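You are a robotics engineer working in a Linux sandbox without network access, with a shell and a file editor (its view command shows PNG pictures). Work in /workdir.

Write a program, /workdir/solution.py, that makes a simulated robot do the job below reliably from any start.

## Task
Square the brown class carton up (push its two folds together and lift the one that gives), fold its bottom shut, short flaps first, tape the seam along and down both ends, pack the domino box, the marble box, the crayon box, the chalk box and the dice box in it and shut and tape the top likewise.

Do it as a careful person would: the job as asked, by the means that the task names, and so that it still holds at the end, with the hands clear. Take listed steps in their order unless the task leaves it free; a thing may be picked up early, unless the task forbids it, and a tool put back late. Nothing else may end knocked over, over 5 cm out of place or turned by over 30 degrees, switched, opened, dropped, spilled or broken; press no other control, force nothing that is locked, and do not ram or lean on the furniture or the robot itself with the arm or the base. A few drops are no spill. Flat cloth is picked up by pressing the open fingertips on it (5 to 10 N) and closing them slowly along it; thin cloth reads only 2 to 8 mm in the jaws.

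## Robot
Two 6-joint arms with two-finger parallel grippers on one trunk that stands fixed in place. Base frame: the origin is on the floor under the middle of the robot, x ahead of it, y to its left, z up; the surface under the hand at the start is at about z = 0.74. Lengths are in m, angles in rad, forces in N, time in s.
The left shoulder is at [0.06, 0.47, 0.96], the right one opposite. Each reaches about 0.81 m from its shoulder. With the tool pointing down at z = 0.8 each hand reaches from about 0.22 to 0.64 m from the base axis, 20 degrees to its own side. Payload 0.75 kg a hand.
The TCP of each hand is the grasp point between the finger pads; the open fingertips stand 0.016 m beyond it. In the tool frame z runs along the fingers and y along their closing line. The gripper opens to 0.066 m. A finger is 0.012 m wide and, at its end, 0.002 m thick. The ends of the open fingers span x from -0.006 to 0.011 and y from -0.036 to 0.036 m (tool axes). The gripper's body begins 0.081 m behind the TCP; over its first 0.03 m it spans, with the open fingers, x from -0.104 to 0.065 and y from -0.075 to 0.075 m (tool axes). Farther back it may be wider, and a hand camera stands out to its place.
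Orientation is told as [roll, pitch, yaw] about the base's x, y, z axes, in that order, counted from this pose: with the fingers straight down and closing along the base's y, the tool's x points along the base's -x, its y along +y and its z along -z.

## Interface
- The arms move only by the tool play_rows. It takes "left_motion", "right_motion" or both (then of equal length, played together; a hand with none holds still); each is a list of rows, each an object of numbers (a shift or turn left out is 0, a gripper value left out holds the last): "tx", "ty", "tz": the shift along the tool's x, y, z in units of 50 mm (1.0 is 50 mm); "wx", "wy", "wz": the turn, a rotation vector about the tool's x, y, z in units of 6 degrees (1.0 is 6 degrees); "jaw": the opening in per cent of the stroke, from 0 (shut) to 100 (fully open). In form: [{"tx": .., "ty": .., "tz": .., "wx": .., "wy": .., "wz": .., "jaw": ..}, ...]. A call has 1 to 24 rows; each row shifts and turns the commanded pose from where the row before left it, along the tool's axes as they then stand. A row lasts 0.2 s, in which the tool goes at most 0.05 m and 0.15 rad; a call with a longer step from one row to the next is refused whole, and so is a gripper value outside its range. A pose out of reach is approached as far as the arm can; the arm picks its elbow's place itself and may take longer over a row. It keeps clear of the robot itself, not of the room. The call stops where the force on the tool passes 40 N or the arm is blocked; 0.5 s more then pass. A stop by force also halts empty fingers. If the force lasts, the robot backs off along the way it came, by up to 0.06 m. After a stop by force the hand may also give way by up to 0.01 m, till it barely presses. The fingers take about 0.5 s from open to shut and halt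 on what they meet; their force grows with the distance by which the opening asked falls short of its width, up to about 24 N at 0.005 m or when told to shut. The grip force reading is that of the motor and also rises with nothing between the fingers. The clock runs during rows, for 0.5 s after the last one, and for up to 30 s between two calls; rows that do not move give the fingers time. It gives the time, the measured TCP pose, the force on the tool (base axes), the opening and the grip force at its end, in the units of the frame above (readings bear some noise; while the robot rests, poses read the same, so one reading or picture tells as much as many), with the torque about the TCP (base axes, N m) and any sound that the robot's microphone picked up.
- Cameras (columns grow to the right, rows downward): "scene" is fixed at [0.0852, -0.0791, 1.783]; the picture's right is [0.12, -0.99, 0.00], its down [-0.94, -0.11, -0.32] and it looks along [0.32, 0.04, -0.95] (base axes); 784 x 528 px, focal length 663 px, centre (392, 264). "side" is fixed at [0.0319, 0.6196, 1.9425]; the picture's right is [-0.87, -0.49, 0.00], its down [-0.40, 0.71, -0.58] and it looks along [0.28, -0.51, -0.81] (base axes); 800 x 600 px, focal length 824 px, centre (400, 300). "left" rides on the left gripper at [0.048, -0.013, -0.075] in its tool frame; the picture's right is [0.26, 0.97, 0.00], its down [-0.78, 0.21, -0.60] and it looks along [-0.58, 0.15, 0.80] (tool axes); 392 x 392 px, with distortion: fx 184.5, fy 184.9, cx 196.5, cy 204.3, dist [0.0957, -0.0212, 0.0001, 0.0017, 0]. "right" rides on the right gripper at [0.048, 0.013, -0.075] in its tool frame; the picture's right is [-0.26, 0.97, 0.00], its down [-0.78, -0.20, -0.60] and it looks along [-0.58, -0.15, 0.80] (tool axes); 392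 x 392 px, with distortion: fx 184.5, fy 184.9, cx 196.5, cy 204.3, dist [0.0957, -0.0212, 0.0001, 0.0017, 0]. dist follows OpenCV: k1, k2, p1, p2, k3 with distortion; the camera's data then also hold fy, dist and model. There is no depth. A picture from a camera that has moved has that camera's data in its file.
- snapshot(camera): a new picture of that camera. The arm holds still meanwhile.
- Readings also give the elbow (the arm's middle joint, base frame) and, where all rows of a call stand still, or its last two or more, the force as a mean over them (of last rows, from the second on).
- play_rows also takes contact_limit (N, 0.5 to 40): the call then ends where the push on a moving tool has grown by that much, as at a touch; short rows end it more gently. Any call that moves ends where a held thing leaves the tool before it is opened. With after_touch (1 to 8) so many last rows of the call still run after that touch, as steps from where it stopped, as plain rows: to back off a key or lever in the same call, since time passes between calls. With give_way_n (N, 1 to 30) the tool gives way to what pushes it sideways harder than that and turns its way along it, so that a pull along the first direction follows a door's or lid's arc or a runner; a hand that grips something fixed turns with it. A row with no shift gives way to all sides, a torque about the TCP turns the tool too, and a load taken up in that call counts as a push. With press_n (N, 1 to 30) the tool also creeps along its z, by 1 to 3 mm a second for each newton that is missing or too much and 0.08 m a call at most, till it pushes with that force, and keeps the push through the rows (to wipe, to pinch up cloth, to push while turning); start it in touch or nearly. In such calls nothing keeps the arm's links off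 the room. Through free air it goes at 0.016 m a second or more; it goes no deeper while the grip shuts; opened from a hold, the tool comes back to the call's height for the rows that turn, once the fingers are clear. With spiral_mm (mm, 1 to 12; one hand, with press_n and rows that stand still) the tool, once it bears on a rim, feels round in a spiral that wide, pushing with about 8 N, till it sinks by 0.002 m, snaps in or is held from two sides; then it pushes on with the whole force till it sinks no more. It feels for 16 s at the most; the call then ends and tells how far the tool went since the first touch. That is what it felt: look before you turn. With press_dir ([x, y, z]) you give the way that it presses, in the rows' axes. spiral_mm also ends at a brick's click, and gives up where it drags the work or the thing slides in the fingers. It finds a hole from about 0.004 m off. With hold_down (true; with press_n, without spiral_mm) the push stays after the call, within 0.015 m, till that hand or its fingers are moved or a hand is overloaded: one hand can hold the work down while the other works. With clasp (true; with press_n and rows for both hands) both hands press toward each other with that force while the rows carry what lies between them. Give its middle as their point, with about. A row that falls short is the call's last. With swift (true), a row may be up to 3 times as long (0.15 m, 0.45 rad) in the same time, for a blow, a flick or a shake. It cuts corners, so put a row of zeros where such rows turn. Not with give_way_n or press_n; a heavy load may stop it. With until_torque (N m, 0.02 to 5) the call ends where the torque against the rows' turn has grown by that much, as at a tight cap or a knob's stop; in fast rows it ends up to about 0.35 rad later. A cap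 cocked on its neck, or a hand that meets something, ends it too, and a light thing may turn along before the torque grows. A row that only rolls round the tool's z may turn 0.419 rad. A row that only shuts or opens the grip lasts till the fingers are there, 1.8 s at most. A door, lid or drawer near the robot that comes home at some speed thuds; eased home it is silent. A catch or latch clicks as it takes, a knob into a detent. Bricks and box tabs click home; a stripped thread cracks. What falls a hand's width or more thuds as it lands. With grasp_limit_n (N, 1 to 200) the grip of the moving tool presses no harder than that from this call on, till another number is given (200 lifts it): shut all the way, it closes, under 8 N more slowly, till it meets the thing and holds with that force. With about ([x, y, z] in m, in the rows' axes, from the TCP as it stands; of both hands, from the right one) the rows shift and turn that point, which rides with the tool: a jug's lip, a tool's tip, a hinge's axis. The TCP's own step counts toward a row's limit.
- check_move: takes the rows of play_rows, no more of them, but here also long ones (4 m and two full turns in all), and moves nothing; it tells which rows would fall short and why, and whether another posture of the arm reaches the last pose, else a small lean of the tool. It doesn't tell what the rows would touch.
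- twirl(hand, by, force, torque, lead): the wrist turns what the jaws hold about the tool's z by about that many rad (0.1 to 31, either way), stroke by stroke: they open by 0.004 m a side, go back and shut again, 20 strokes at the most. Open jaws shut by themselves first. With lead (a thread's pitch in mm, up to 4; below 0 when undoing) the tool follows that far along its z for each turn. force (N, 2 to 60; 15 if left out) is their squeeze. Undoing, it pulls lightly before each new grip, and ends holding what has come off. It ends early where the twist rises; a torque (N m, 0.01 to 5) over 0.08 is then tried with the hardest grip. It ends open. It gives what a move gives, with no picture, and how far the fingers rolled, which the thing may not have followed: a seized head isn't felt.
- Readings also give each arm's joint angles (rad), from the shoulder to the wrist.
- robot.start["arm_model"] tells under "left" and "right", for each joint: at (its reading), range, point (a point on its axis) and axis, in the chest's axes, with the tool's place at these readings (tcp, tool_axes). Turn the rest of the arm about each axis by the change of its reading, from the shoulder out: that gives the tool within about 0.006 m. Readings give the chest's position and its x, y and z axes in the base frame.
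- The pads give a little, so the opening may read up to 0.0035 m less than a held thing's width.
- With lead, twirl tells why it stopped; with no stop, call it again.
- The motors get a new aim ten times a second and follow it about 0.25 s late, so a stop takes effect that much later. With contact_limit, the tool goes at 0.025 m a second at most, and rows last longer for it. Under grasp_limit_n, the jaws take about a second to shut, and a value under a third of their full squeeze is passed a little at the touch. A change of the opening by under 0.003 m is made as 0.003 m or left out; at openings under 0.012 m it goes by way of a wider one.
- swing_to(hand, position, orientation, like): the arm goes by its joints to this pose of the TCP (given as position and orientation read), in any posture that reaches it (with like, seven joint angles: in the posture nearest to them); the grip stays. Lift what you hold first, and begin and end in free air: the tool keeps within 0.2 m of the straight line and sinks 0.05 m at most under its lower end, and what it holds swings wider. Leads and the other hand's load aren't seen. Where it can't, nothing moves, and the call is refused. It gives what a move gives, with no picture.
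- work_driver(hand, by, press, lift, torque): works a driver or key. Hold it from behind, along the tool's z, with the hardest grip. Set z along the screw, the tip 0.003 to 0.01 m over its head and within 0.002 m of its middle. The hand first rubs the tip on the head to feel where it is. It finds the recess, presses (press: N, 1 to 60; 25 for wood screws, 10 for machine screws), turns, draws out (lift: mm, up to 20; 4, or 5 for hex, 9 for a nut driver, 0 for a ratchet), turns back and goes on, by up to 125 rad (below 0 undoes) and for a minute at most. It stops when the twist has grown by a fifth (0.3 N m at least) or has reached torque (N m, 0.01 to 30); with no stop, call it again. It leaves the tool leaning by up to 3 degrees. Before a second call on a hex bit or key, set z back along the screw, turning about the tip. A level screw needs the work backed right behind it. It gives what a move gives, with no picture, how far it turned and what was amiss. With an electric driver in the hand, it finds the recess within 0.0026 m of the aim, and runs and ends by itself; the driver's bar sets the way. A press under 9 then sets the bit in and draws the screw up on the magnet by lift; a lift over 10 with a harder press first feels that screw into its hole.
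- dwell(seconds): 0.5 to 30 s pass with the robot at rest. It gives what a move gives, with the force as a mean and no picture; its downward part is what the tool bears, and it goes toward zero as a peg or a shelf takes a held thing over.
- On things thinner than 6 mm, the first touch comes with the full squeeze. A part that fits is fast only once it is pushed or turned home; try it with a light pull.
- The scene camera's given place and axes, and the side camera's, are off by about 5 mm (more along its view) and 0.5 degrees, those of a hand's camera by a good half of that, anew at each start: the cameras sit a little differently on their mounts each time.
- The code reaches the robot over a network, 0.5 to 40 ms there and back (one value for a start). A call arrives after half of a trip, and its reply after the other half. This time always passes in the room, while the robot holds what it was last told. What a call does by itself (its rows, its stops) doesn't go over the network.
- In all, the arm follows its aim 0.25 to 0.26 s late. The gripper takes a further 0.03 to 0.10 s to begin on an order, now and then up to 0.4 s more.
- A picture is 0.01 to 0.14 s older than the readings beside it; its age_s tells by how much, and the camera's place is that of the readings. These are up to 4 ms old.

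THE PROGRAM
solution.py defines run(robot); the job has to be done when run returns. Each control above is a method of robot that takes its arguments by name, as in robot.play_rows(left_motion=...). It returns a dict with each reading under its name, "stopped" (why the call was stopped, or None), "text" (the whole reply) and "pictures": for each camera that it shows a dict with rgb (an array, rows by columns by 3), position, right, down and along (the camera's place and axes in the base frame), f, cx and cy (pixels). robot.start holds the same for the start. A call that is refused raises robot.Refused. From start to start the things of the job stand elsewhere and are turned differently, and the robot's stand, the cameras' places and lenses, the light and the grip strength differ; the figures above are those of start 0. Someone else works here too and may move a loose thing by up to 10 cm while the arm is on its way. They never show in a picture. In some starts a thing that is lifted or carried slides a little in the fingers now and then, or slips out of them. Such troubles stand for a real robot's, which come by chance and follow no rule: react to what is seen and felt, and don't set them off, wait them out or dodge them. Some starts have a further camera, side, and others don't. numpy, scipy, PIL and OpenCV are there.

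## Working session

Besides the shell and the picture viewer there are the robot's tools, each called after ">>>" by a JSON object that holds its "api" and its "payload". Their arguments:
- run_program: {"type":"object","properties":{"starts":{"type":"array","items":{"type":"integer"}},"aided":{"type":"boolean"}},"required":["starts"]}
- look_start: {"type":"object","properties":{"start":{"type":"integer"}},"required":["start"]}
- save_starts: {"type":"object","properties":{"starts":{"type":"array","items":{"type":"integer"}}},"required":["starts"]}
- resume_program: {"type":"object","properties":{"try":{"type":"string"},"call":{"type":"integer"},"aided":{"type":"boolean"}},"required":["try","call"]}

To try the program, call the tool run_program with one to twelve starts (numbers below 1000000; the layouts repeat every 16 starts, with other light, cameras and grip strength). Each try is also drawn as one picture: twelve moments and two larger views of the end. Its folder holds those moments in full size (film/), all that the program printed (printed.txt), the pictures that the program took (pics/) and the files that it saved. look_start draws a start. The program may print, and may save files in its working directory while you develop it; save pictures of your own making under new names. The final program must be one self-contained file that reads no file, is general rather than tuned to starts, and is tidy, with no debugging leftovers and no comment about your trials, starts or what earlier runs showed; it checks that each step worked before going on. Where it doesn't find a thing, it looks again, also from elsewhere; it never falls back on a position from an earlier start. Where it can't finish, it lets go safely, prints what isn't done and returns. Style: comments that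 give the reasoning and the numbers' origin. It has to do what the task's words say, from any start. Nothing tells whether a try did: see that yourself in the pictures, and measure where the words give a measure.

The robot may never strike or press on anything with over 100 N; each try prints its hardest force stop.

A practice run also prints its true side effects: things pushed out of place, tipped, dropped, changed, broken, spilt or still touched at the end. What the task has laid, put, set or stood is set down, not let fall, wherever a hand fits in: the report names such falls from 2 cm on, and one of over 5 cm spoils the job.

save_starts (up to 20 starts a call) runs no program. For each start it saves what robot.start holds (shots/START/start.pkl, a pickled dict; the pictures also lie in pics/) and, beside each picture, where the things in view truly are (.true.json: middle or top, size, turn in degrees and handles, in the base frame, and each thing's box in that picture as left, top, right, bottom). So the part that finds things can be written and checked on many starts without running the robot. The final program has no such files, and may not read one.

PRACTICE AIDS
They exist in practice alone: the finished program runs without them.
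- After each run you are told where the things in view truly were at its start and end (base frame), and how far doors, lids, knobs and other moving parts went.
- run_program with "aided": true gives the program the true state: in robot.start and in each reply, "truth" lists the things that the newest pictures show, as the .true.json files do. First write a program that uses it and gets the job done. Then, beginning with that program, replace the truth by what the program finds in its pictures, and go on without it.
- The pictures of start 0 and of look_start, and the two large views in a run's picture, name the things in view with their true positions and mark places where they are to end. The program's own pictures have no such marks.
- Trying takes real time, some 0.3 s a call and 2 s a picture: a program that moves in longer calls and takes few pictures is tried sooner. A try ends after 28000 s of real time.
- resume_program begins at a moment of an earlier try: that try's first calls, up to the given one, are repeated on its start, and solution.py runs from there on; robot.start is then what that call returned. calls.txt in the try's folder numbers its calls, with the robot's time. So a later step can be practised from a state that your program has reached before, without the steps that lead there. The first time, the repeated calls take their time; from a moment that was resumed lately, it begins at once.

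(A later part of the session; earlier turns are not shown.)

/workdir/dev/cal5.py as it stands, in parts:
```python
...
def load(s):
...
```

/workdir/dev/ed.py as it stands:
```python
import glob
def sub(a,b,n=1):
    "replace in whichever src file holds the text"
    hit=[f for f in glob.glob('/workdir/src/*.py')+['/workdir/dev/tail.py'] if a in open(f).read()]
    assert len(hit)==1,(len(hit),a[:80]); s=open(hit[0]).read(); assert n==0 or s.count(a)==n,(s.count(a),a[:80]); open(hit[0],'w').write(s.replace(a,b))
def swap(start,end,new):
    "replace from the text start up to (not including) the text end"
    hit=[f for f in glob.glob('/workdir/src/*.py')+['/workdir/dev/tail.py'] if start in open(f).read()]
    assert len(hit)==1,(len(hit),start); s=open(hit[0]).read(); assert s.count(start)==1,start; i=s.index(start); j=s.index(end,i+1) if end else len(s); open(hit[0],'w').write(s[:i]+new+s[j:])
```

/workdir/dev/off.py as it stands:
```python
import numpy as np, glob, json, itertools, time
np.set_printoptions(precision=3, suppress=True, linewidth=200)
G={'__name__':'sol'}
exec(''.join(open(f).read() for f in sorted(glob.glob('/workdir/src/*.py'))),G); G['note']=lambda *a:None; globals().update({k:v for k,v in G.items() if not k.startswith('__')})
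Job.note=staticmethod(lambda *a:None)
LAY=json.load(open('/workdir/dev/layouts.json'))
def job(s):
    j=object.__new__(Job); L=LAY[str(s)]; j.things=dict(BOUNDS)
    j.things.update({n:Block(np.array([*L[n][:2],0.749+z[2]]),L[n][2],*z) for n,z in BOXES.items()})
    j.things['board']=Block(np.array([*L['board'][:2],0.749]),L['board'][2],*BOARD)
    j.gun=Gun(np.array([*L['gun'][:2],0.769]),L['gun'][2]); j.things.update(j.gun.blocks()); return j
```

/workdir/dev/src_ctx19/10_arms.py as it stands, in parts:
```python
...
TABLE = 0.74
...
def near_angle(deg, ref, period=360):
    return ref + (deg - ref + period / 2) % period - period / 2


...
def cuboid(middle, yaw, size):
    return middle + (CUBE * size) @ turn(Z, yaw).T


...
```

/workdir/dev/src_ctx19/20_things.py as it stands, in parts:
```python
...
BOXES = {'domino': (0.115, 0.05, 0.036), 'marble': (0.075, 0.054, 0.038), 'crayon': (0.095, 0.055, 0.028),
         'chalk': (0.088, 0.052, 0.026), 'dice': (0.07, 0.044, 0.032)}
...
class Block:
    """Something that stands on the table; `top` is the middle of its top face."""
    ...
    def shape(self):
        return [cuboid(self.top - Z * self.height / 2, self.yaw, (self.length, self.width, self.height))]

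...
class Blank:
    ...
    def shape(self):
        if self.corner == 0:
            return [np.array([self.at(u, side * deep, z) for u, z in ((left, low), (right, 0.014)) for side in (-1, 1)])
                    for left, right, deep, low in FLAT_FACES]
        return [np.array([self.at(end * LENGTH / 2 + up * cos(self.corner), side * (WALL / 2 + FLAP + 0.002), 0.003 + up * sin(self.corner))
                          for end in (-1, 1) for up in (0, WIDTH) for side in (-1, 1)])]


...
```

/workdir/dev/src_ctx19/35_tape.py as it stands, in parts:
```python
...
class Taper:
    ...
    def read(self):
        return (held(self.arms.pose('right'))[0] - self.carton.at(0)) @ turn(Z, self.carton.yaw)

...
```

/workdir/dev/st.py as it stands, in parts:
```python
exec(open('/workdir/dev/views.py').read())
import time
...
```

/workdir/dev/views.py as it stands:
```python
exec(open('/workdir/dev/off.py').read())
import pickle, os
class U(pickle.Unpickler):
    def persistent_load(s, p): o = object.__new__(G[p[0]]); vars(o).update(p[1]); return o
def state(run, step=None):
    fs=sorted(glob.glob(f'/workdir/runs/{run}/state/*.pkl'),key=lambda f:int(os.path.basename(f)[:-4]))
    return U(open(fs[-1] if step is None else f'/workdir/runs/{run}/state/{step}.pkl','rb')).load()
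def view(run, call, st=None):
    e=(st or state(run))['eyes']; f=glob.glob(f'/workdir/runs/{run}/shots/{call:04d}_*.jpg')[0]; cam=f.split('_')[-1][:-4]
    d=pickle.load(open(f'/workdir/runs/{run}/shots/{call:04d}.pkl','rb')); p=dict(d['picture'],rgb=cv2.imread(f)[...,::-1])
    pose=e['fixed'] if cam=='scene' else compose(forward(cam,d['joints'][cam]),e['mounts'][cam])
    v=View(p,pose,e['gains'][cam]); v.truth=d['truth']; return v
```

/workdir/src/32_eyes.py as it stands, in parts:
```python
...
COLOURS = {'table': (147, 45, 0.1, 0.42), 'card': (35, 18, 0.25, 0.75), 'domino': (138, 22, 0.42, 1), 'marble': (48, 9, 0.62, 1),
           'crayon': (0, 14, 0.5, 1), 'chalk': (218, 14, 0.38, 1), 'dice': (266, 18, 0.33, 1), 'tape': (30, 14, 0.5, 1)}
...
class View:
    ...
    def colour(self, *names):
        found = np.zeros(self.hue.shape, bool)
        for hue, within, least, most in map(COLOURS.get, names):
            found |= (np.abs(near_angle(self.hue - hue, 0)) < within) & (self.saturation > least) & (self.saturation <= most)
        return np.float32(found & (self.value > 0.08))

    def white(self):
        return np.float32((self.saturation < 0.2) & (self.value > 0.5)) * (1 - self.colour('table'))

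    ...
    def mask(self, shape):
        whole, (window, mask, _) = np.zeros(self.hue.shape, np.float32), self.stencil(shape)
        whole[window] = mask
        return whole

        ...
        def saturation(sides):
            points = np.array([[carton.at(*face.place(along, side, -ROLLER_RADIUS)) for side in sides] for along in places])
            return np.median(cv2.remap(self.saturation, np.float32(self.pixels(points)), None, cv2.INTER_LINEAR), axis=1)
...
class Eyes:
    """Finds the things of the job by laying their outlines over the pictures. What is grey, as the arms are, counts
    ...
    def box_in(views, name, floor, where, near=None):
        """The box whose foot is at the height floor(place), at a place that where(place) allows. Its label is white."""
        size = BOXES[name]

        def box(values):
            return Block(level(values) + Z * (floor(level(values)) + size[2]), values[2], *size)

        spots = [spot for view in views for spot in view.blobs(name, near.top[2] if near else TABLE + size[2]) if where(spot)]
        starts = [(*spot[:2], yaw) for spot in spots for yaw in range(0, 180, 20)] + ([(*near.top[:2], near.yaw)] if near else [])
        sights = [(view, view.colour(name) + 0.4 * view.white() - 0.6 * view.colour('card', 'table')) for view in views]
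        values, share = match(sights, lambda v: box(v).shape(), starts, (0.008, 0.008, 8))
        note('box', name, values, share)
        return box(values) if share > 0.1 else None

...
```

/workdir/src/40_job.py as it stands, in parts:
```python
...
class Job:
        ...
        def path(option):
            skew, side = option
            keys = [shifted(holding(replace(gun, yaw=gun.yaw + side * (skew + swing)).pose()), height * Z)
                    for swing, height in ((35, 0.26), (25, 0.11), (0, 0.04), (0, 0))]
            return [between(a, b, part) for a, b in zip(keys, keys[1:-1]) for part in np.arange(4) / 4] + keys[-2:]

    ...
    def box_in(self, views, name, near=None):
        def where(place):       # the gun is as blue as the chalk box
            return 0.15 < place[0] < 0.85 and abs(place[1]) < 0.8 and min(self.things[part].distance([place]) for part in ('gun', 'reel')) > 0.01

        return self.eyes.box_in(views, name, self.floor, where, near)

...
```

View /workdir/v/m.png

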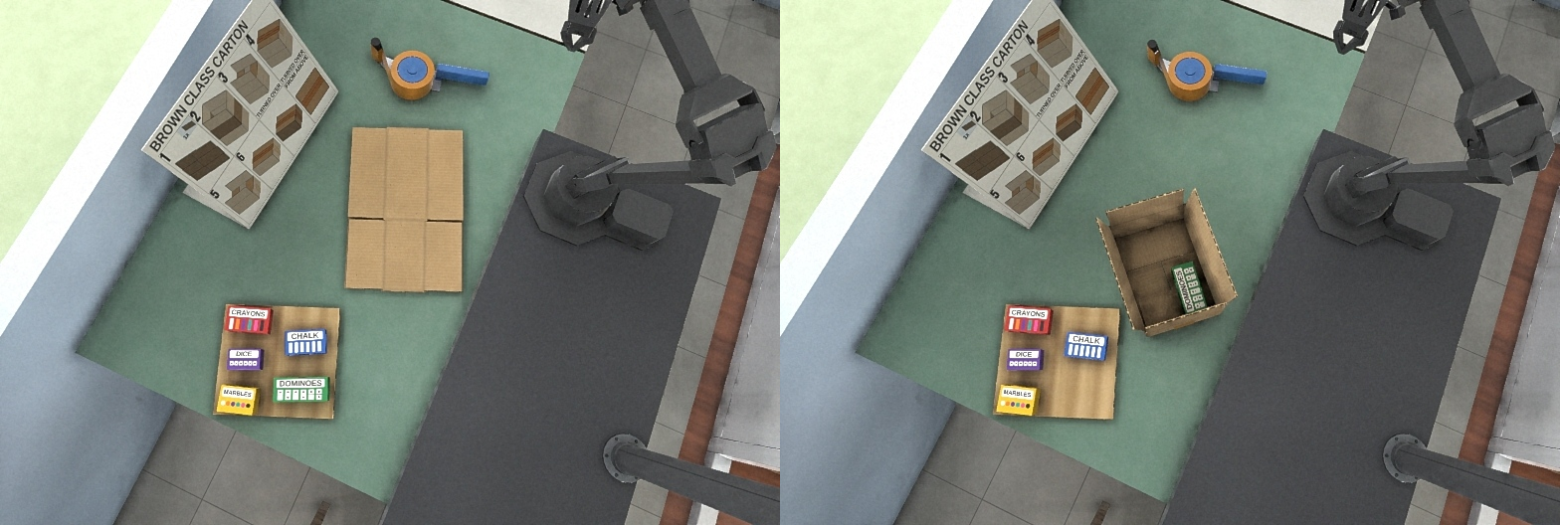

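```bash
cd /workdir; sed -n '1,9p;33,60p;78,90p;114,119p;140,155p;230,249p' src/32_eyes.py | cut -c1-190; grep -h ' box ' runs/127_start53/log.txt | grep marble | tail -4 | cut -c1-100
```

```text
# ---------------------------------------------------------------- seeing
# Hue, its tolerance, and the least and most saturation, once a camera's cast is taken out by the table's colour.
COLOURS = {'table': (147, 45, 0.1, 0.42), 'card': (35, 18, 0.25, 0.75), 'domino': (138, 22, 0.42, 1), 'marble': (48, 9, 0.62, 1),
           'crayon': (0, 14, 0.5, 1), 'chalk': (218, 14, 0.38, 1), 'dice': (266, 18, 0.33, 1), 'tape': (30, 14, 0.5, 1)}
TABLE_RGB = np.float32([0.81, 1, 0.895])


class View:
    """A picture without its lens's distortion, and the pose of its camera (right, down, along).
    A shape is a list of convex solids, each given by its corners."""

    def __init__(self, picture, pose, gains=None):
        self.pose, self.size = pose, picture['rgb'].shape[1::-1]
        self.lens = np.array([[picture['f'], 0, picture['cx'] - 0.5], [0, picture.get('fy', picture['f']), picture['cy'] - 0.5], [0, 0, 1]])
        rgb = cv2.undistort(np.float32(picture['rgb']) / 255, self.lens, np.float64(picture.get('dist', [0] * 5)))
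        self.gains = self.balance(rgb) if gains is None else gains
        self.rgb = cv2.GaussianBlur(rgb, (0, 0), 0.7) * self.gains
        self.hue, self.saturation, self.value = cv2.split(cv2.cvtColor(self.rgb, cv2.COLOR_RGB2HSV))

    def balance(self, rgb):
        """The gains for red, green and blue that give the table its usual colour."""
        window, mask, _ = self.stencil([cuboid(np.array([0.42, -0.15, TABLE]), 0, (0.4, 0.9, 0))])
        seen = rgb[window][mask > 0]
        table = np.median(seen[(seen[:, 1] > 1.06 * seen[:, 0]) & (seen[:, 1] > 0.9 * seen[:, 2]) & (seen[:, 1] > 0.2)], axis=0)
        return TABLE_RGB * table[1] / table

    def colour(self, *names):
        found = np.zeros(self.hue.shape, bool)
        for hue, within, least, most in map(COLOURS.get, names):
            found |= (np.abs(near_angle(self.hue - hue, 0)) < within) & (self.saturation > least) & (self.saturation <= most)
        return np.float32(found & (self.value > 0.08))

    def white(self):
        return np.float32((self.saturation < 0.2) & (self.value > 0.5)) * (1 - self.colour('table'))

        return np.s_[top:bottom, left:right], mask[top - low[1]:, left - low[0]:][:bottom - top, :right - left], cv2.countNonZero(mask)

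    def mask(self, shape):
        whole, (window, mask, _) = np.zeros(self.hue.shape, np.float32), self.stencil(shape)
        whole[window] = mask
        return whole

    def cover(self, evidence, shape):
        """The sum of the evidence within the shape's outline, and the area of that."""
        window, mask, area = self.stencil(shape)
        return float((evidence[window] * mask).sum()), area

    @cached_property

    def blobs(self, colour, z):
        """Where the larger patches of a colour are, if they are at this height."""
        _, _, stats, middles = cv2.connectedComponentsWithStats(np.uint8(cv2.dilate(self.colour(colour), np.ones((3, 3)))))
        return [self.point(middle, z) for middle, area in zip(middles[1:], stats[1:, cv2.CC_STAT_AREA]) if area > 60]

def match(sights, shape, starts, steps, bonus=lambda values: 0):
    """The values for which shape(values) covers most evidence in some (view, evidence), and the share of the
    outline that the best of those views speaks for."""
    def score(values):
        solids = shape(values)
        return sum(view.cover(evidence, solids)[0] for view, evidence in sights) + bonus(values)

    ends = [climb(score, start, steps, 2) for start in sorted(starts, key=score, reverse=True)[:3]]
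    if not ends:
        return None, 0.0
    best, _ = climb(score, max(ends, key=lambda end: end[1])[0], np.divide(steps, 2), 4)
    return best, max(np.divide(*view.cover(evidence >= 1, shape(best))) for view, evidence in sights)


FINGER_CORNERS = np.array([(0.0095, -FINGER, TIP), (0.0095, FINGER, TIP)])      # the ones that a hand's camera sees best

    neither for nor against a thing, so that it may be partly hidden."""

    def __init__(self, arms, things):
        self.arms, self.things = arms, things
        self.fixed, self.mounts, self.gains = None, {}, {}       # the scene camera's pose, the hand cameras', and their balance
        self.latest = None, None

    def view(self, camera='scene'):
        if camera == 'scene' and self.latest[0] is self.arms.reply:
            return self.latest[1]       # nothing has been done since
        picture = self.arms.call('snapshot', camera=camera)['pictures'][camera]
        pose = np.array(picture['position']), frame(np.array(picture['along']), np.array(picture['right']))
        if camera in HANDS:
            position, axes = self.arms.read_pose(camera)
            mount = self.mounts.setdefault(camera, ((pose[0] - position) @ axes, axes.T @ pose[1]))
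            pose = compose(self.arms.pose(camera), mount)
        view = View(picture, self.fixed if self.fixed and camera == 'scene' else pose, self.gains.get(camera))
        self.gains[camera], self.latest = view.gains, (self.arms.reply if camera == 'scene' else None, view)
        return view

726 SNAG pack the marble box the marble box is not to be seen search:1045 < find_box:2282 < pack:237
729 box marble [ 0.547  0.221 24.   ] 0.053
740 box marble [ 0.548  0.219 14.   ] 0.068
740 SNAG pack the marble box the marble box is not to be seen search:1045 < find_box:2282 < pack:237
```

```bash
cd /workdir; cat > /tmp/b1.py <<'E'
exec(open('/workdir/dev/views.py').read())
v=view('127_start53',600); ims=[]
crop=lambda a:cv2.resize(a[290:430,200:350],None,fx=3,fy=3,interpolation=cv2.INTER_NEAREST)
g=lambda m:np.repeat((m*255).clip(0,255).astype(np.uint8)[...,None],3,2)
raw=cv2.imread('/workdir/runs/127_start53/shots/0600_scene.jpg')
ims=[crop(raw),crop(g(v.colour('marble'))),crop(g(v.colour('domino'))),crop(g(v.white())),crop(g(v.colour('card'))),crop(g(v.colour('table')))]
cv2.imwrite('/workdir/v/m.png',np.vstack([np.hstack(ims[:3]),np.hstack(ims[3:])]))
E
ls runs/127_start53/shots/ | grep -A1 '^0600' | head -3; python3 /tmp/b1.py
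```

```text
0600.pkl
0600_scene.jpg
0602.pkl
```

View /workdir/v/m.png

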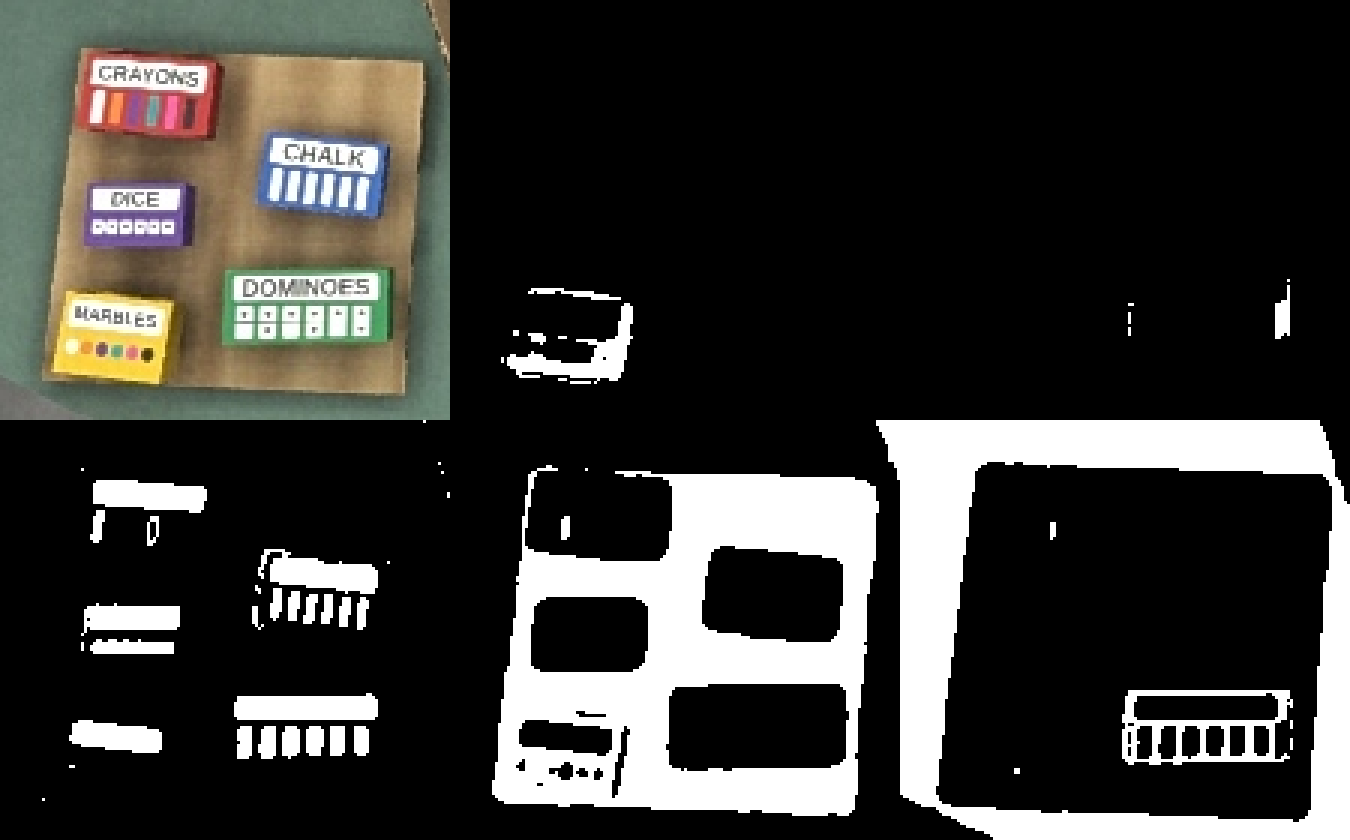

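```bash
cd /workdir; cat > dev/hs.py <<'E'
exec(open('/workdir/dev/views.py').read())
rows=[]
for run in sorted(os.path.basename(r) for r in glob.glob('/workdir/runs/1[12][3578]_start*')):
    try: st=state(run,1)
    except Exception: continue
    T=st['job']['things'][1]
    if 'board' not in T: continue
    n=st['count']; fs=[f for f in sorted(glob.glob(f'/workdir/runs/{run}/shots/*_scene.jpg')) if int(os.path.basename(f)[:4])<=n]
    if not fs: continue
    v=view(run,int(os.path.basename(fs[-1])[:4]),st); out=run[:3]+'/'+run[9:]
    allb=cv2.dilate(v.mask([T[k].shape()[0] for k in BOXES]),np.ones((7,7)))
    for k in ('marble','domino'):
        m=(v.mask(T[k].shape())>0)&(v.saturation>0.25)&(np.abs(near_angle(v.hue-COLOURS[k][0],0))<30)
        out+=' | %s h %s s %s'%(k[0],np.percentile(v.hue[m],(15,50,85)).round().astype(int),np.percentile(v.saturation[m],(25,50,75)).round(2))
    m=(cv2.erode(v.mask(T['board'].shape()),np.ones((7,7)))*(1-allb)+cv2.erode(v.mask(st['job']['blank'][1].shape()),np.ones((7,7))))>0
    out+=' | card h %s s %s'%(np.percentile(v.hue[m],(50,99)).round().astype(int),np.percentile(v.saturation[m],(50,99)).round(2))
    m=v.colour('table')>0; m&=v.mask([cuboid(np.array([0.42,-0.15,TABLE]),0,(0.4,0.9,0))])>0; m&=allb==0
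    out+=' | tab s %s'%np.percentile(v.saturation[m],(50,99.5)).round(2)
    print(out)
E
python3 dev/hs.py 2>&1 | tail -42
```

```text
113/3 | m h [42 45 47] s [0.56 0.67 0.74] | d h [125 133 138] s [0.32 0.38 0.49] | card h [142 150] s [0.19 0.68] | tab s [0.19 0.21]
Traceback (most recent call last):
  File "/workdir/dev/hs.py", line 15, in <module>
    m=(cv2.erode(v.mask(T['board'].shape()),np.ones((7,7)))*(1-allb)+cv2.erode(v.mask(st['job']['blank'][1].shape()),np.ones((7,7))))>0
                                                                                      ^^^^^^^^^^^^^^^^^^^^^^^^^^^
AttributeError: 'NoneType' object has no attribute 'shape'
```

```bash
cd /workdir; sed -i "s/+cv2.erode(v.mask(st\['job'\]\['blank'\]\[1\].shape()),np.ones((7,7))))>0/)>0/; s/1\[12\]\[3578\]_start/1[12][378]_start/" dev/hs.py; python3 dev/hs.py 2>&1 | tail -34
```

```text
113/3 | m h [42 45 47] s [0.56 0.67 0.74] | d h [125 133 138] s [0.32 0.38 0.49] | card h [34 40] s [0.4  0.53] | tab s [0.19 0.21]
117/19 | m h [41 45 47] s [0.56 0.66 0.74] | d h [126 135 139] s [0.35 0.44 0.54] | card h [35 40] s [0.4  0.44] | tab s [0.19 0.22]
117/21 | m h [41 46 47] s [0.54 0.66 0.73] | d h [124 134 137] s [0.29 0.35 0.43] | card h [34 39] s [0.4  0.46] | tab s [0.18 0.21]
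117/24 | m h [41 45 47] s [0.54 0.65 0.73] | d h [121 133 138] s [0.32 0.41 0.48] | card h [34 38] s [0.4  0.45] | tab s [0.18 0.21]
117/27 | m h [42 45 46] s [0.57 0.67 0.75] | d h [126 135 138] s [0.33 0.4  0.47] | card h [34 39] s [0.4  0.45] | tab s [0.19 0.23]
117/30 | m h [40 43 45] s [0.55 0.68 0.75] | d h [125 135 139] s [0.35 0.45 0.53] | card h [32 37] s [0.42 0.47] | tab s [0.18 0.22]
118/31 | m h [41 46 47] s [0.54 0.64 0.72] | d h [121 132 137] s [0.31 0.37 0.44] | card h [35 39] s [0.39 0.44] | tab s [0.19 0.22]
118/32 | m h [40 44 45] s [0.56 0.67 0.74] | d h [129 136 139] s [0.32 0.39 0.47] | card h [33 39] s [0.39 0.45] | tab s [0.18 0.21]
118/33 | m h [41 44 45] s [0.56 0.68 0.75] | d h [127 135 139] s [0.36 0.43 0.5 ] | card h [34 40] s [0.41 0.46] | tab s [0.19 0.21]
118/34 | m h [40 43 45] s [0.51 0.68 0.76] | d h [124 134 139] s [0.37 0.44 0.53] | card h [33 39] s [0.4  0.45] | tab s [0.18 0.22]
118/35 | m h [41 44 46] s [0.54 0.65 0.72] | d h [122 132 136] s [0.31 0.39 0.46] | card h [34 39] s [0.4  0.44] | tab s [0.18 0.21]
118/36 | m h [41 44 46] s [0.53 0.64 0.71] | d h [124 134 139] s [0.34 0.41 0.5 ] | card h [34 40] s [0.39 0.44] | tab s [0.19 0.21]
118/37 | m h [40 43 45] s [0.52 0.64 0.73] | d h [126 136 141] s [0.37 0.46 0.54] | card h [33 38] s [0.39 0.44] | tab s [0.19 0.22]
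118/38 | m h [41 44 45] s [0.56 0.66 0.74] | d h [121 132 138] s [0.32 0.39 0.48] | card h [33 38] s [0.41 0.46] | tab s [0.18 0.22]
123/39 | m h [41 43 45] s [0.5  0.61 0.71] | d h [121 132 137] s [0.33 0.38 0.47] | card h [34 39] s [0.4  0.44] | tab s [0.19 0.22]
123/40 | m h [40 46 49] s [0.52 0.63 0.72] | d h [127 135 138] s [0.33 0.39 0.49] | card h [35 39] s [0.4  0.44] | tab s [0.19 0.22]
123/41 | m h [41 44 46] s [0.56 0.64 0.72] | d h [121 135 137] s [0.35 0.43 0.5 ] | card h [34 39] s [0.4  0.44] | tab s [0.19 0.21]
123/42 | m h [41 44 46] s [0.59 0.69 0.76] | d h [126 136 139] s [0.36 0.43 0.51] | card h [34 40] s [0.4  0.47] | tab s [0.19 0.22]
123/43 | m h [41 44 45] s [0.57 0.69 0.75] | d h [124 135 139] s [0.3  0.39 0.49] | card h [33 39] s [0.4  0.46] | tab s [0.19 0.22]
123/44 | m h [41 44 46] s [0.57 0.68 0.75] | d h [127 133 138] s [0.34 0.41 0.48] | card h [34 39] s [0.39 0.46] | tab s [0.18 0.22]
123/45 | m h [41 44 46] s [0.55 0.67 0.74] | d h [123 133 137] s [0.36 0.44 0.5 ] | card h [34 39] s [0.4  0.46] | tab s [0.19 0.21]
123/46 | m h [40 44 47] s [0.51 0.62 0.72] | d h [124 134 138] s [0.36 0.43 0.51] | card h [34 39] s [0.4  0.44] | tab s [0.18 0.22]
127/47 | m h [42 45 46] s [0.54 0.66 0.73] | d h [121 132 137] s [0.3  0.34 0.45] | card h [34 39] s [0.39 0.44] | tab s [0.19 0.22]
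127/48 | m h [41 45 47] s [0.53 0.64 0.7 ] | d h [124 134 137] s [0.32 0.39 0.46] | card h [35 40] s [0.38 0.44] | tab s [0.19 0.22]
127/49 | m h [42 46 48] s [0.52 0.62 0.7 ] | d h [123 134 137] s [0.32 0.38 0.43] | card h [35 40] s [0.38 0.43] | tab s [0.19 0.22]
127/50 | m h [41 44 46] s [0.58 0.67 0.75] | d h [124 134 138] s [0.34 0.41 0.48] | card h [34 39] s [0.4  0.45] | tab s [0.18 0.22]
127/51 | m h [40 43 45] s [0.55 0.65 0.73] | d h [125 134 138] s [0.34 0.41 0.5 ] | card h [33 39] s [0.41 0.47] | tab s [0.19 0.23]
127/52 | m h [40 43 46] s [0.57 0.66 0.75] | d h [126 135 138] s [0.36 0.45 0.53] | card h [34 39] s [0.41 0.46] | tab s [0.18 0.22]
127/53 | m h [42 46 48] s [0.52 0.62 0.69] | d h [121 135 138] s [0.34 0.41 0.46] | card h [34 54] s [0.39 0.44] | tab s [0.18 0.2 ]
127/54 | m h [42 45 47] s [0.57 0.67 0.74] | d h [123 132 138] s [0.32 0.38 0.49] | card h [35 39] s [0.39 0.44] | tab s [0.19 0.22]
127/59 | m h [40 45 47] s [0.57 0.67 0.75] | d h [126 134 137] s [0.36 0.42 0.49] | card h [35 40] s [0.4  0.46] | tab s [0.19 0.22]
127/62 | m h [41 44 46] s [0.56 0.67 0.75] | d h [123 132 137] s [0.33 0.43 0.53] | card h [34 40] s [0.41 0.47] | tab s [0.19 0.23]
```

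```bash
cd /workdir; cat > dev/bx.py <<'E'
exec(open('/workdir/dev/views.py').read())
import re,sys,collections
SH=[0]; G['note']=lambda *a:SH.__setitem__(0,a[-1])
res=collections.defaultdict(list)
for run in sorted(os.path.basename(r) for r in glob.glob('/workdir/runs/118_start*')):
    st=state(run); log=open(f'/workdir/runs/{run}/log.txt').read()
    calls=sorted({(int(c),n) for c,n in re.findall(r'^(\d+) box (\w+) ',log,re.M)})
    last=sorted(glob.glob(f'/workdir/runs/{run}/shots/*.jpg'))[-6::2]
    calls+=[(int(os.path.basename(f)[:4]),n) for f in last for n in ('marble','domino')]
    for c,n in calls:
        if n not in ('marble','domino'): continue
        try: v=view(run,c,st)
        except Exception: continue
        cam='scene' if v.size[0]>400 else 'hand'; t=[t for t in v.truth or [] if t['name']==n+' box']
        hidden=c>=int(os.path.basename(last[0])[:4])
        if not t and not hidden: continue
        z=t[0]['centre'][2]-BOXES[n][2]/2 if t else TABLE
        near=Block(np.array(t[0]['centre'])+(0.006,-0.005,BOXES[n][2]/2),t[0]['yaw']+4,*BOXES[n]) if t and cam=='hand' and not hidden else None
        b=Eyes.box_in([v],n,lambda p:z,lambda p:0.15<p[0]<0.85 and abs(p[1])<0.8,near)
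        if hidden: res[n,'hidden'].append((SH[0],0,0)); continue
        e=np.linalg.norm((b.top-t[0]['centre'])[:2])*1000 if b else 99
        res[n,cam+(' in' if t[0]['centre'][1]<-0.05 else '')].append((SH[0],e,abs(near_angle(b.yaw-t[0]['yaw'],0,180)) if b else 99))
for k in sorted(res):
    a=np.array(res[k]); print(k,len(a),'share min/med/max',np.percentile(a[:,0],(0,50,100)).round(2),'err',np.percentile(a[:,1],(50,90,100)).round(1),'yaw',np.percentile(a[:,2],(50,90,100)).round(1))
E
python3 dev/bx.py; cat > /tmp/e3.py <<'E'
exec(open('/workdir/dev/ed.py').read())
sub("'domino': (138, 22, 0.42, 1), 'marble': (48, 9, 0.62, 1)","'domino': (138, 22, 0.31, 1), 'marble': (48, 9, 0.54, 1)")
sub("""[(view, view.colour(name) + 0.4 * view.white() - 0.6 * view.colour('card', 'table')) for view in views]""",
    """[(view, np.where(view.colour(name), 1, 0.4 * view.white() - 0.6 * view.colour('card', 'table'))) for view in views]""")
E
python3 /tmp/e3.py; echo; python3 dev/bx.py
```

```text
('domino', 'hand') 22 share min/med/max [0.15 0.29 0.43] err [ 5.8 10.1 13.2] yaw [0.5 1.5 2.5]
('domino', 'hand in') 8 share min/med/max [0.07 0.14 0.16] err [ 8.4 99.  99. ] yaw [ 2.5 99.  99. ]
('domino', 'hidden') 10 share min/med/max [0. 0. 0.] err [0. 0. 0.] yaw [0. 0. 0.]
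('domino', 'scene') 16 share min/med/max [0.02 0.11 0.21] err [10.  67.6 99. ] yaw [ 1.2 88.  99. ]
('marble', 'hand') 16 share min/med/max [0.27 0.33 0.51] err [ 5.  11.1 12.2] yaw [0.5 1.5 2. ]
('marble', 'hand in') 8 share min/med/max [0.18 0.24 0.32] err [ 8.7 13.7 14.7] yaw [ 5.8 14.6 20.5]
('marble', 'hidden') 10 share min/med/max [0. 0. 0.] err [0. 0. 0.] yaw [0. 0. 0.]
('marble', 'scene') 24 share min/med/max [0.11 0.14 0.26] err [ 6.9 11.5 12.2] yaw [ 2.   5.5 10. ]

('domino', 'hand') 22 share min/med/max [0.2  0.36 0.57] err [ 4.9 10.4 14.3] yaw [0.5 1.9 4. ]
('domino', 'hand in') 8 share min/med/max [0.2  0.27 0.33] err [4.9 7.7 7.8] yaw [0.8 2.9 5. ]
('domino', 'hidden') 10 share min/med/max [0. 0. 0.] err [0. 0. 0.] yaw [0. 0. 0.]
('domino', 'scene') 16 share min/med/max [0.07 0.22 0.3 ] err [ 8.9 24.4 99. ] yaw [ 1.  40.2 99. ]
('marble', 'hand') 16 share min/med/max [0.51 0.54 0.7 ] err [ 4.9 11.8 13.4] yaw [0.5 1.5 2. ]
('marble', 'hand in') 8 share min/med/max [0.47 0.52 0.54] err [5.9 9.8 9.9] yaw [2.5 4.5 8. ]
('marble', 'hidden') 10 share min/med/max [0. 0. 0.] err [0. 0. 0.] yaw [0. 0. 0.]
('marble', 'scene') 24 share min/med/max [0.5  0.54 0.58] err [ 7.9 10.4 10.8] yaw [2.  6.8 8. ]
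```

```bash
cd /workdir; n=$(grep -m1 'step 11' runs/127_start51/log.txt | cut -d' ' -f1); awk -v n=$n '$1>=n' runs/127_start51/log.txt | grep -v 'box \(domino\|marble\|crayon\|dice\)' | sed 's/    ~ //' | cut -c1-175 | awk '/hand over/{f=1} f' | grep -v '^[0-9]* l ' | head -44; sed -n '/^def box_grip/,/^def /p;/^def stowing/,/^def /p;/^def slot/,/^def /p' src/30_poses.py; grep -n 'PACKING_PITCH\|^ALOFT\|^SLOTS' -A0 src/30_poses.py | head -4
```

```text
765 hand over chalk (1 15 -1 0) 0.041 [0.325 0.115 0.766] 45 0.018
770 box chalk [  0.503   0.246 163.   ] 0.421
775 at box [-0.     0.001  0.001] [-1.2  1.8  1.4]
790 r t=1356.8 at [0.3   0.097 1.013] miss [ 9  1 -3] rot [0 0 0] bias [0 0 0] F [-1 -5 -1] w 0.0660 q [ 1.2  0.7  0.7 -0.1  1.3 -2.7]
791 r t=1358.5 at [0.303 0.1   0.838] miss [ 6 -2 -8] rot [-1  0  0] bias [0 0 0] F [0 0 1] w 0.0660 q [ 1.2  0.9  0.9 -0.1  1.1 -2.7]
792 r t=1359.2 at [0.307 0.097 0.826] miss [1 1 4] rot [0 0 0] bias [ 4 -1 -7] F [-1 -4  0] w 0.0660 q [ 1.2  0.9  0.9 -0.1  1.1 -2.7]
793 r t=1360.0 at [0.307 0.098 0.827] miss [1 0 3] rot [0 0 0] bias [ 5 -1 -4] F [ 0 -1  0] w 0.0660 q [ 1.2  0.9  0.9 -0.1  1.1 -2.7]
794 box chalk [ 0.328  0.123 45.   ] 0.414
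795 r t=1361.2 at [0.318 0.114 0.793] miss [0 0 0] rot [0 0 0] bias [ 5 -1 -4] F [-3 -4  1] w 0.0660 q [ 1.2  1.1  0.7 -0.1  1.1 -2.7]
796 r t=1362.2 at [0.326 0.124 0.779] miss [ -2  -4 -16] rot [-1  0  0] bias [ 5 -1 -4] F [-2 -6  1] w 0.0660 q [ 1.2  1.2  0.5 -0.1  1.1 -2.7]
797 r t=1362.9 at [0.327 0.126 0.779] miss [ -2  -6 -16] rot [-1  1  0] bias [  4  -4 -17] F [0 1 1] w 0.0660 q [ 1.2  1.2  0.5 -0.1  1.1 -2.7]
797 at box [-0.002 -0.006 -0.016] [-0.2  1.1  0.8]
797 SNAG pack the chalk box a finger has come down on the chalk box take:2315 < get_box:2356 < pack:2376
798 == snag t=1363 None r miss [ -2  -6 -16] F [0 1 1] w 0.0660
799 r t=1363.9 at [0.323 0.127 0.778] miss [ 4 -1  1] rot [0 0 0] bias [0 0 0] F [ 0  3 -1] w 0.0660 q [ 1.2  1.2  0.5 -0.1  1.1 -2.7]
800 r t=1364.6 at [0.323 0.127 0.777] miss [4 0 2] rot [0 0 0] bias [0 0 0] F [ 1  4 -1] w 0.0660 q [ 1.2  1.2  0.6 -0.1  1.1 -2.7]
801 r t=1365.9 at [0.314 0.119 0.823] miss [ 3  1 13] rot [1 0 0] bias [0 0 0] F [ 2  6 -1] w 0.0660 q [ 1.2  1.1  0.6 -0.1  1.2 -2.7]
802 r t=1368.1 at [0.311 0.12  1.034] miss [ 3 -1 16] rot [ 2 -1  0] bias [0 0 0] F [ 0  1 -1] w 0.0660 q [ 1.2  0.6  0.8 -0.1  1.1 -2.7]
804 r t=1376.9 at [ 0.22  -0.625  1.116] miss [0 5 4] rot [-1  0 -1] bias [0 0 0] F [ 2 -1  2] w 0.0660 q [-0.8 -0.4  1.8  0.   1.8 -0.8]
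805 fit C(0.366,-0.159 y-46.9 c90 L1 R-3 N-12 F-12) 0.737 0.032
805 bench C(0.370,-0.162 y-47.0 c90 L0 R0 N0 F0) 0.025
805 room 0.027 0.008
805 box chalk [ 0.323  0.12  47.   ] 0.471
805 hand over chalk (1 25 -1 0) 0.082 [0.325 0.115 0.766] 45 0.018
808 box chalk [ 0.324  0.117 45.   ] 0.430
812 at box [-0.001  0.001  0.001] [-0.5 -0.4  0.7]
826 r t=1417.7 at [0.3   0.097 1.013] miss [ 9  1 -3] rot [0 0 0] bias [0 0 0] F [-2 -5 -1] w 0.0660 q [ 1.2  0.7  0.7 -0.1  1.3 -2.7]
827 r t=1419.4 at [0.302 0.098 0.835] miss [ 7  0 -6] rot [ 0  0 -1] bias [0 0 0] F [-1 -3  1] w 0.0660 q [ 1.2  0.9  0.9 -0.1  1.1 -2.7]
828 r t=1420.2 at [0.309 0.098 0.829] miss [0 0 1] rot [0 0 0] bias [ 5  0 -4] F [-2 -5  0] w 0.0660 q [ 1.2  0.9  0.9 -0.1  1.1 -2.7]
829 box chalk [ 0.329  0.123 46.   ] 0.417
830 r t=1421.4 at [0.32  0.113 0.793] miss [0 0 1] rot [0 0 0] bias [ 5  0 -4] F [-2 -5  0] w 0.0660 q [ 1.2  1.1  0.7 -0.1  1.1 -2.7]
831 r t=1422.3 at [0.327 0.126 0.782] miss [ -1  -6 -20] rot [-1  1  0] bias [ 5  0 -4] F [-2 -6  1] w 0.0660 q [ 1.2  1.2  0.6 -0.1  1.1 -2.7]
832 r t=1423.2 at [0.328 0.126 0.78 ] miss [ -2  -6 -18] rot [-1  1  0] bias [  4  -4 -20] F [-1 -3  1] w 0.0660 q [ 1.2  1.2  0.5 -0.1  1.1 -2.7]
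832 at box [-0.002 -0.006 -0.018] [-1.4 -3.   1. ]
832 SNAG pack the chalk box a finger has come down on the chalk box take:2315 < get_box:2356 < pack:2376
833 == snag t=1423 None r miss [ -2  -6 -18] F [-1 -3  1] w 0.0660
834 r t=1424.0 at [0.326 0.126 0.78 ] miss [2 0 1] rot [0 0 0] bias [0 0 0] F [2 1 0] w 0.0660 q [ 1.2  1.2  0.6 -0.1  1.1 -2.7]
835 r t=1424.7 at [0.326 0.126 0.78 ] miss [2 0 1] rot [0 0 0] bias [0 0 0] F [ 0  1 -1] w 0.0660 q [ 1.2  1.2  0.6 -0.1  1.1 -2.7]
836 r t=1426.0 at [0.317 0.118 0.825] miss [ 3  2 13] rot [1 0 0] bias [0 0 0] F [ 2  6 -1] w 0.0660 q [ 1.2  1.1  0.6 -0.1  1.2 -2.7]
837 r t=1428.1 at [0.315 0.118 1.036] miss [ 3  0 14] rot [2 0 0] bias [0 0 0] F [2 5 1] w 0.0660 q [ 1.2  0.6  0.9 -0.1  1.  -2.7]
839 r t=1436.8 at [ 0.221 -0.624  1.118] miss [-1  4  2] rot [-1  0 -1] bias [0 0 0] F [ 1 -1  2] w 0.0660 q [-0.8 -0.4  1.8  0.   1.8 -0.8]
840 fit C(0.365,-0.160 y-46.6 c90 L1 R-3 N-12 F-12) 0.738 0.033
840 bench C(0.370,-0.162 y-47.0 c90 L0 R0 N0 F0) 0.025
840 room 0.027 0.008
def box_grip(box, toward, pitch, camera, tilt=0):
    """Fingers across a box, their tips up to 19 mm under its top. The hand leans by `pitch` toward one end (1 or -1),
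    which leaves the box level, and by `tilt` to the side. `camera` is 1 with the camera toward that end, or else -1."""
    along, depth = toward * way(box.yaw), min(0.019, box.height - 0.003 - FINGER * abs(sin(tilt)))
    return tip_at(box.top - depth * Z, turn(along, tilt) @ frame(lean(along, pitch), camera * along))


# Toward which end and which side of the carton each box goes. Boxes of like height lie side by side, so that the
# finger between them clears the first one's edge. There is no room left on the floor for the dice box.
SLOTS = {'domino': (-1, -1), 'marble': (-1, 1), 'crayon': (1, 1), 'chalk': (1, -1), 'dice': (1, 1)}
ALOFT = 0.15            # a box that is carried so high passes over the others even when it swings and the arm sags
PACKING_PITCH = 16      # the hand leans away from the carton's end by this, for its camera to pass the short flap


def slot(carton, name):
def slot(carton, name):
    """A box in its place in the carton: 12 mm from the end wall, or on the crayon box."""
    (end, side), (length, width, height) = SLOTS[name], BOXES[name]
    u, n, floor = LENGTH / 2 - 0.014 - length / 2, 0.018 + width / 2, FLOOR
    if name == 'dice':
        u, n, floor = 0.052, 0.018 + BOXES['crayon'][1] / 2, FLOOR + BOXES['crayon'][2]
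    return Block(carton.at(end * u, side * n, floor + height - carton.rim), carton.yaw, length, width, height)


def stowing(carton, name):
def stowing(carton, name):
    """The hand's way from above the flaps to a box's place. Its fingers widen to 0.15 m, so that it can be upright only
    in the middle of the carton: as it sinks and moves out to the wall, it rolls about the box's inner lower edge."""
    (end, side), box = SLOTS[name], slot(carton, name)
    point, axes = box_grip(box, -end, PACKING_PITCH, -1)
    edge, poses = box.top - box.height * Z - side * box.width / 2 * carton.n, []
    for height, tilt, inward in (0.215, 2, 1), (0.11, 4, 0.8), (0.07, 12, 0.4), (0.045, 18, 0.12), (0, 21, 0):
        roll = turn(carton.u, side * tilt * (0.75 if name == 'dice' else 1))
        away = inward * (0.3 * level(carton.middle - box.top) + 0.7 * (carton.middle - box.top) @ carton.n * carton.n)
        poses.append((edge + roll @ (point - edge) + away + Z * max(0, FLOOR + height - edge[2], 0.4 * height), roll @ axes))
    return poses


@dataclass
class Clasp:
    """Open fingers round an upright edge of the carton, which centres itself between them; on a flat wall they would
    slip. `edge` is the place held, in the carton's own axes. The hand's body stands up from the level by `pitch`, with
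    the camera above (1) or below (-1), and turns toward its own shoulder by up to `give`."""
    hand: str
    edge: np.ndarray
    pitch: float
    camera: int
    give: float = 0.0

    @property
    def out(self):
        return unit(level(self.edge))

    def pose(self, box, squeeze):
        middle, axes = box
        split = unit(np.sign(level(self.edge)))
        skew = np.clip(0.4 * near_angle(bearing(SHOULDER[self.hand] - middle - axes @ self.edge) - bearing(axes @ split), 0), -self.give, self.give)
        out = turn(Z, skew) @ split
        # As the carton rolls over, the pitch goes through zero, so that the hand's body is the upper part again.
        side, pitch = turn(out, -skew) @ Z, self.pitch * axes[2, 2]
        # The fingertips span a right angle, so their middle is half the opening from the edge (less their own width).
        tips = self.edge - turn(Z, -skew) @ split * (FINGER - 0.006) - self.out * squeeze
        point, tool = tip_at(tips, frame(-out * cos(pitch) - side * sin(pitch), self.camera * side))
        return middle + axes @ point, axes @ tool


def tail_pose(gun, camera, pitch, slope=0, sweep=0):
110:SLOTS = {'domino': (-1, -1), 'marble': (-1, 1), 'crayon': (1, 1), 'chalk': (1, -1), 'dice': (1, 1)}
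111:ALOFT = 0.15            # a box that is carried so high passes over the others even when it swings and the arm sags
112:PACKING_PITCH = 16      # the hand leans away from the carton's end by this, for its camera to pass the short flap
--
```

```bash
cd /workdir; sed -n 1,81p src/10_arms.py | grep -v '^$' | cut -c1-170; python3 - <<'E'
import pickle
d=pickle.load(open('/workdir/shots/0/start.pkl','rb'))
m=d['arm_model']['right']
print([j['range'] for j in (m['joints'] if 'joints' in m else m)] if not isinstance(m,dict) or 'joints' in m else m.keys())
f=open('/workdir/runs/127_start51/raw.pkl','rb')
while 1:
    try: r=pickle.load(f)
    except Exception: break
    if r['call'] in (795,796,797,831,832): print(r['call'],r['reply']['right_joint angles'],r['reply']['right_elbow'],r['reply']['right_position'],r['sent']['right'][0].round(3),r['reply']['right_contact_force'],r['reply']['right_torque'])
E
```

```text
# ---------------------------------------------------------------- geometry
# Lengths are in m and angles in degrees, except for joints (rad). A pose is (TCP, tool axes as columns).
X, Y, Z = np.eye(3)
HANDS = ('left', 'right')
TABLE = 0.74
TIP = 0.016          # the fingertips stand this far beyond the TCP
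STROKE = 0.066       # the widest opening
FULL_GRIP = 200      # the grasp limit that means none
class Snag(Exception):
    """A step cannot be planned or did not go as planned."""
def sin(deg):
    return np.sin(np.radians(deg))
def cos(deg):
    return np.cos(np.radians(deg))
def unit(v):
    return np.asarray(v, float) / np.linalg.norm(v)
def way(deg):
    """The level direction at this bearing from the base's x."""
    return np.array([cos(deg), sin(deg), 0.0])
def bearing(v):
    return np.degrees(np.arctan2(v[1], v[0]))
def level(v):
    return np.array([v[0], v[1], 0.0])
def near_angle(deg, ref, period=360):
    return ref + (deg - ref + period / 2) % period - period / 2
def turn(axis, deg):
    k = np.cross(np.eye(3), unit(axis))
    return np.eye(3) + sin(deg) * k + (1 - cos(deg)) * k @ k
CUBE = np.array(list(itertools.product((-0.5, 0.5), repeat=3)))
CIRCLE = np.array([way(deg) for deg in range(0, 360, 30)])
def cuboid(middle, yaw, size):
    return middle + (CUBE * size) @ turn(Z, yaw).T
def lean(toward, deg):
    """The tool's z when the hand's body leans this way from upright."""
    return -Z * cos(deg) - unit(toward) * sin(deg)
def frame(z, x):
    """Tool axes with this z, and x (the hand camera's side) as near to the given way as can be."""
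    z = unit(z)
    x = unit(x - z * (z @ x))
    return np.column_stack([x, np.cross(z, x), z])
def tip_at(point, axes, side=0.0):
    """The pose that puts a fingertip, `side` from the middle along the tool's y, at this point."""
    return point - axes[:, 2] * TIP - axes[:, 1] * side, axes
def shifted(pose, by):
    return pose[0] + by, pose[1]
def backed(pose, by):
    return shifted(pose, -by * pose[1][:, 2])
dict_keys(['at', 'range', 'point', 'axis', 'slides', 'tcp', 'tool_axes'])
795 [1.196, 1.101, 0.0, 0.682, -0.126, 1.141, -2.62] [0.168, -0.1961, 1.0431] [0.3126, 0.1086, 0.7859] [0.318 0.108 0.782] [-3.0, -4.1, 0.7] [0.08, -0.08, 0.03]
796 [1.189, 1.194, 0.0, 0.546, -0.119, 1.164, -2.628] [0.1718, -0.1911, 1.0149] [0.3205, 0.1189, 0.7723] [0.326 0.119 0.768] [-2.5, -5.5, 1.4] [-0.1, 0.01, 0.0]
797 [1.189, 1.197, 0.0, 0.541, -0.119, 1.157, -2.627] [0.172, -0.191, 1.0139] [0.3213, 0.1211, 0.7716] [0.326 0.119 0.765] [-0.2, 1.1, 0.8] [-0.08, 0.06, 0.0]
831 [1.189, 1.187, 0.0, 0.55, -0.117, 1.157, -2.648] [0.172, -0.191, 1.017] [0.3205, 0.1207, 0.7748] [0.327 0.121 0.77 ] [-2.5, -5.6, 0.6] [-0.05, 0.0, -0.01]
832 [1.187, 1.192, 0.0, 0.546, -0.115, 1.154, -2.648] [0.1728, -0.191, 1.016] [0.3217, 0.1212, 0.773] [0.327 0.12  0.768] [-1.4, -3.0, 1.0] [-0.08, 0.02, -0.02]
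```

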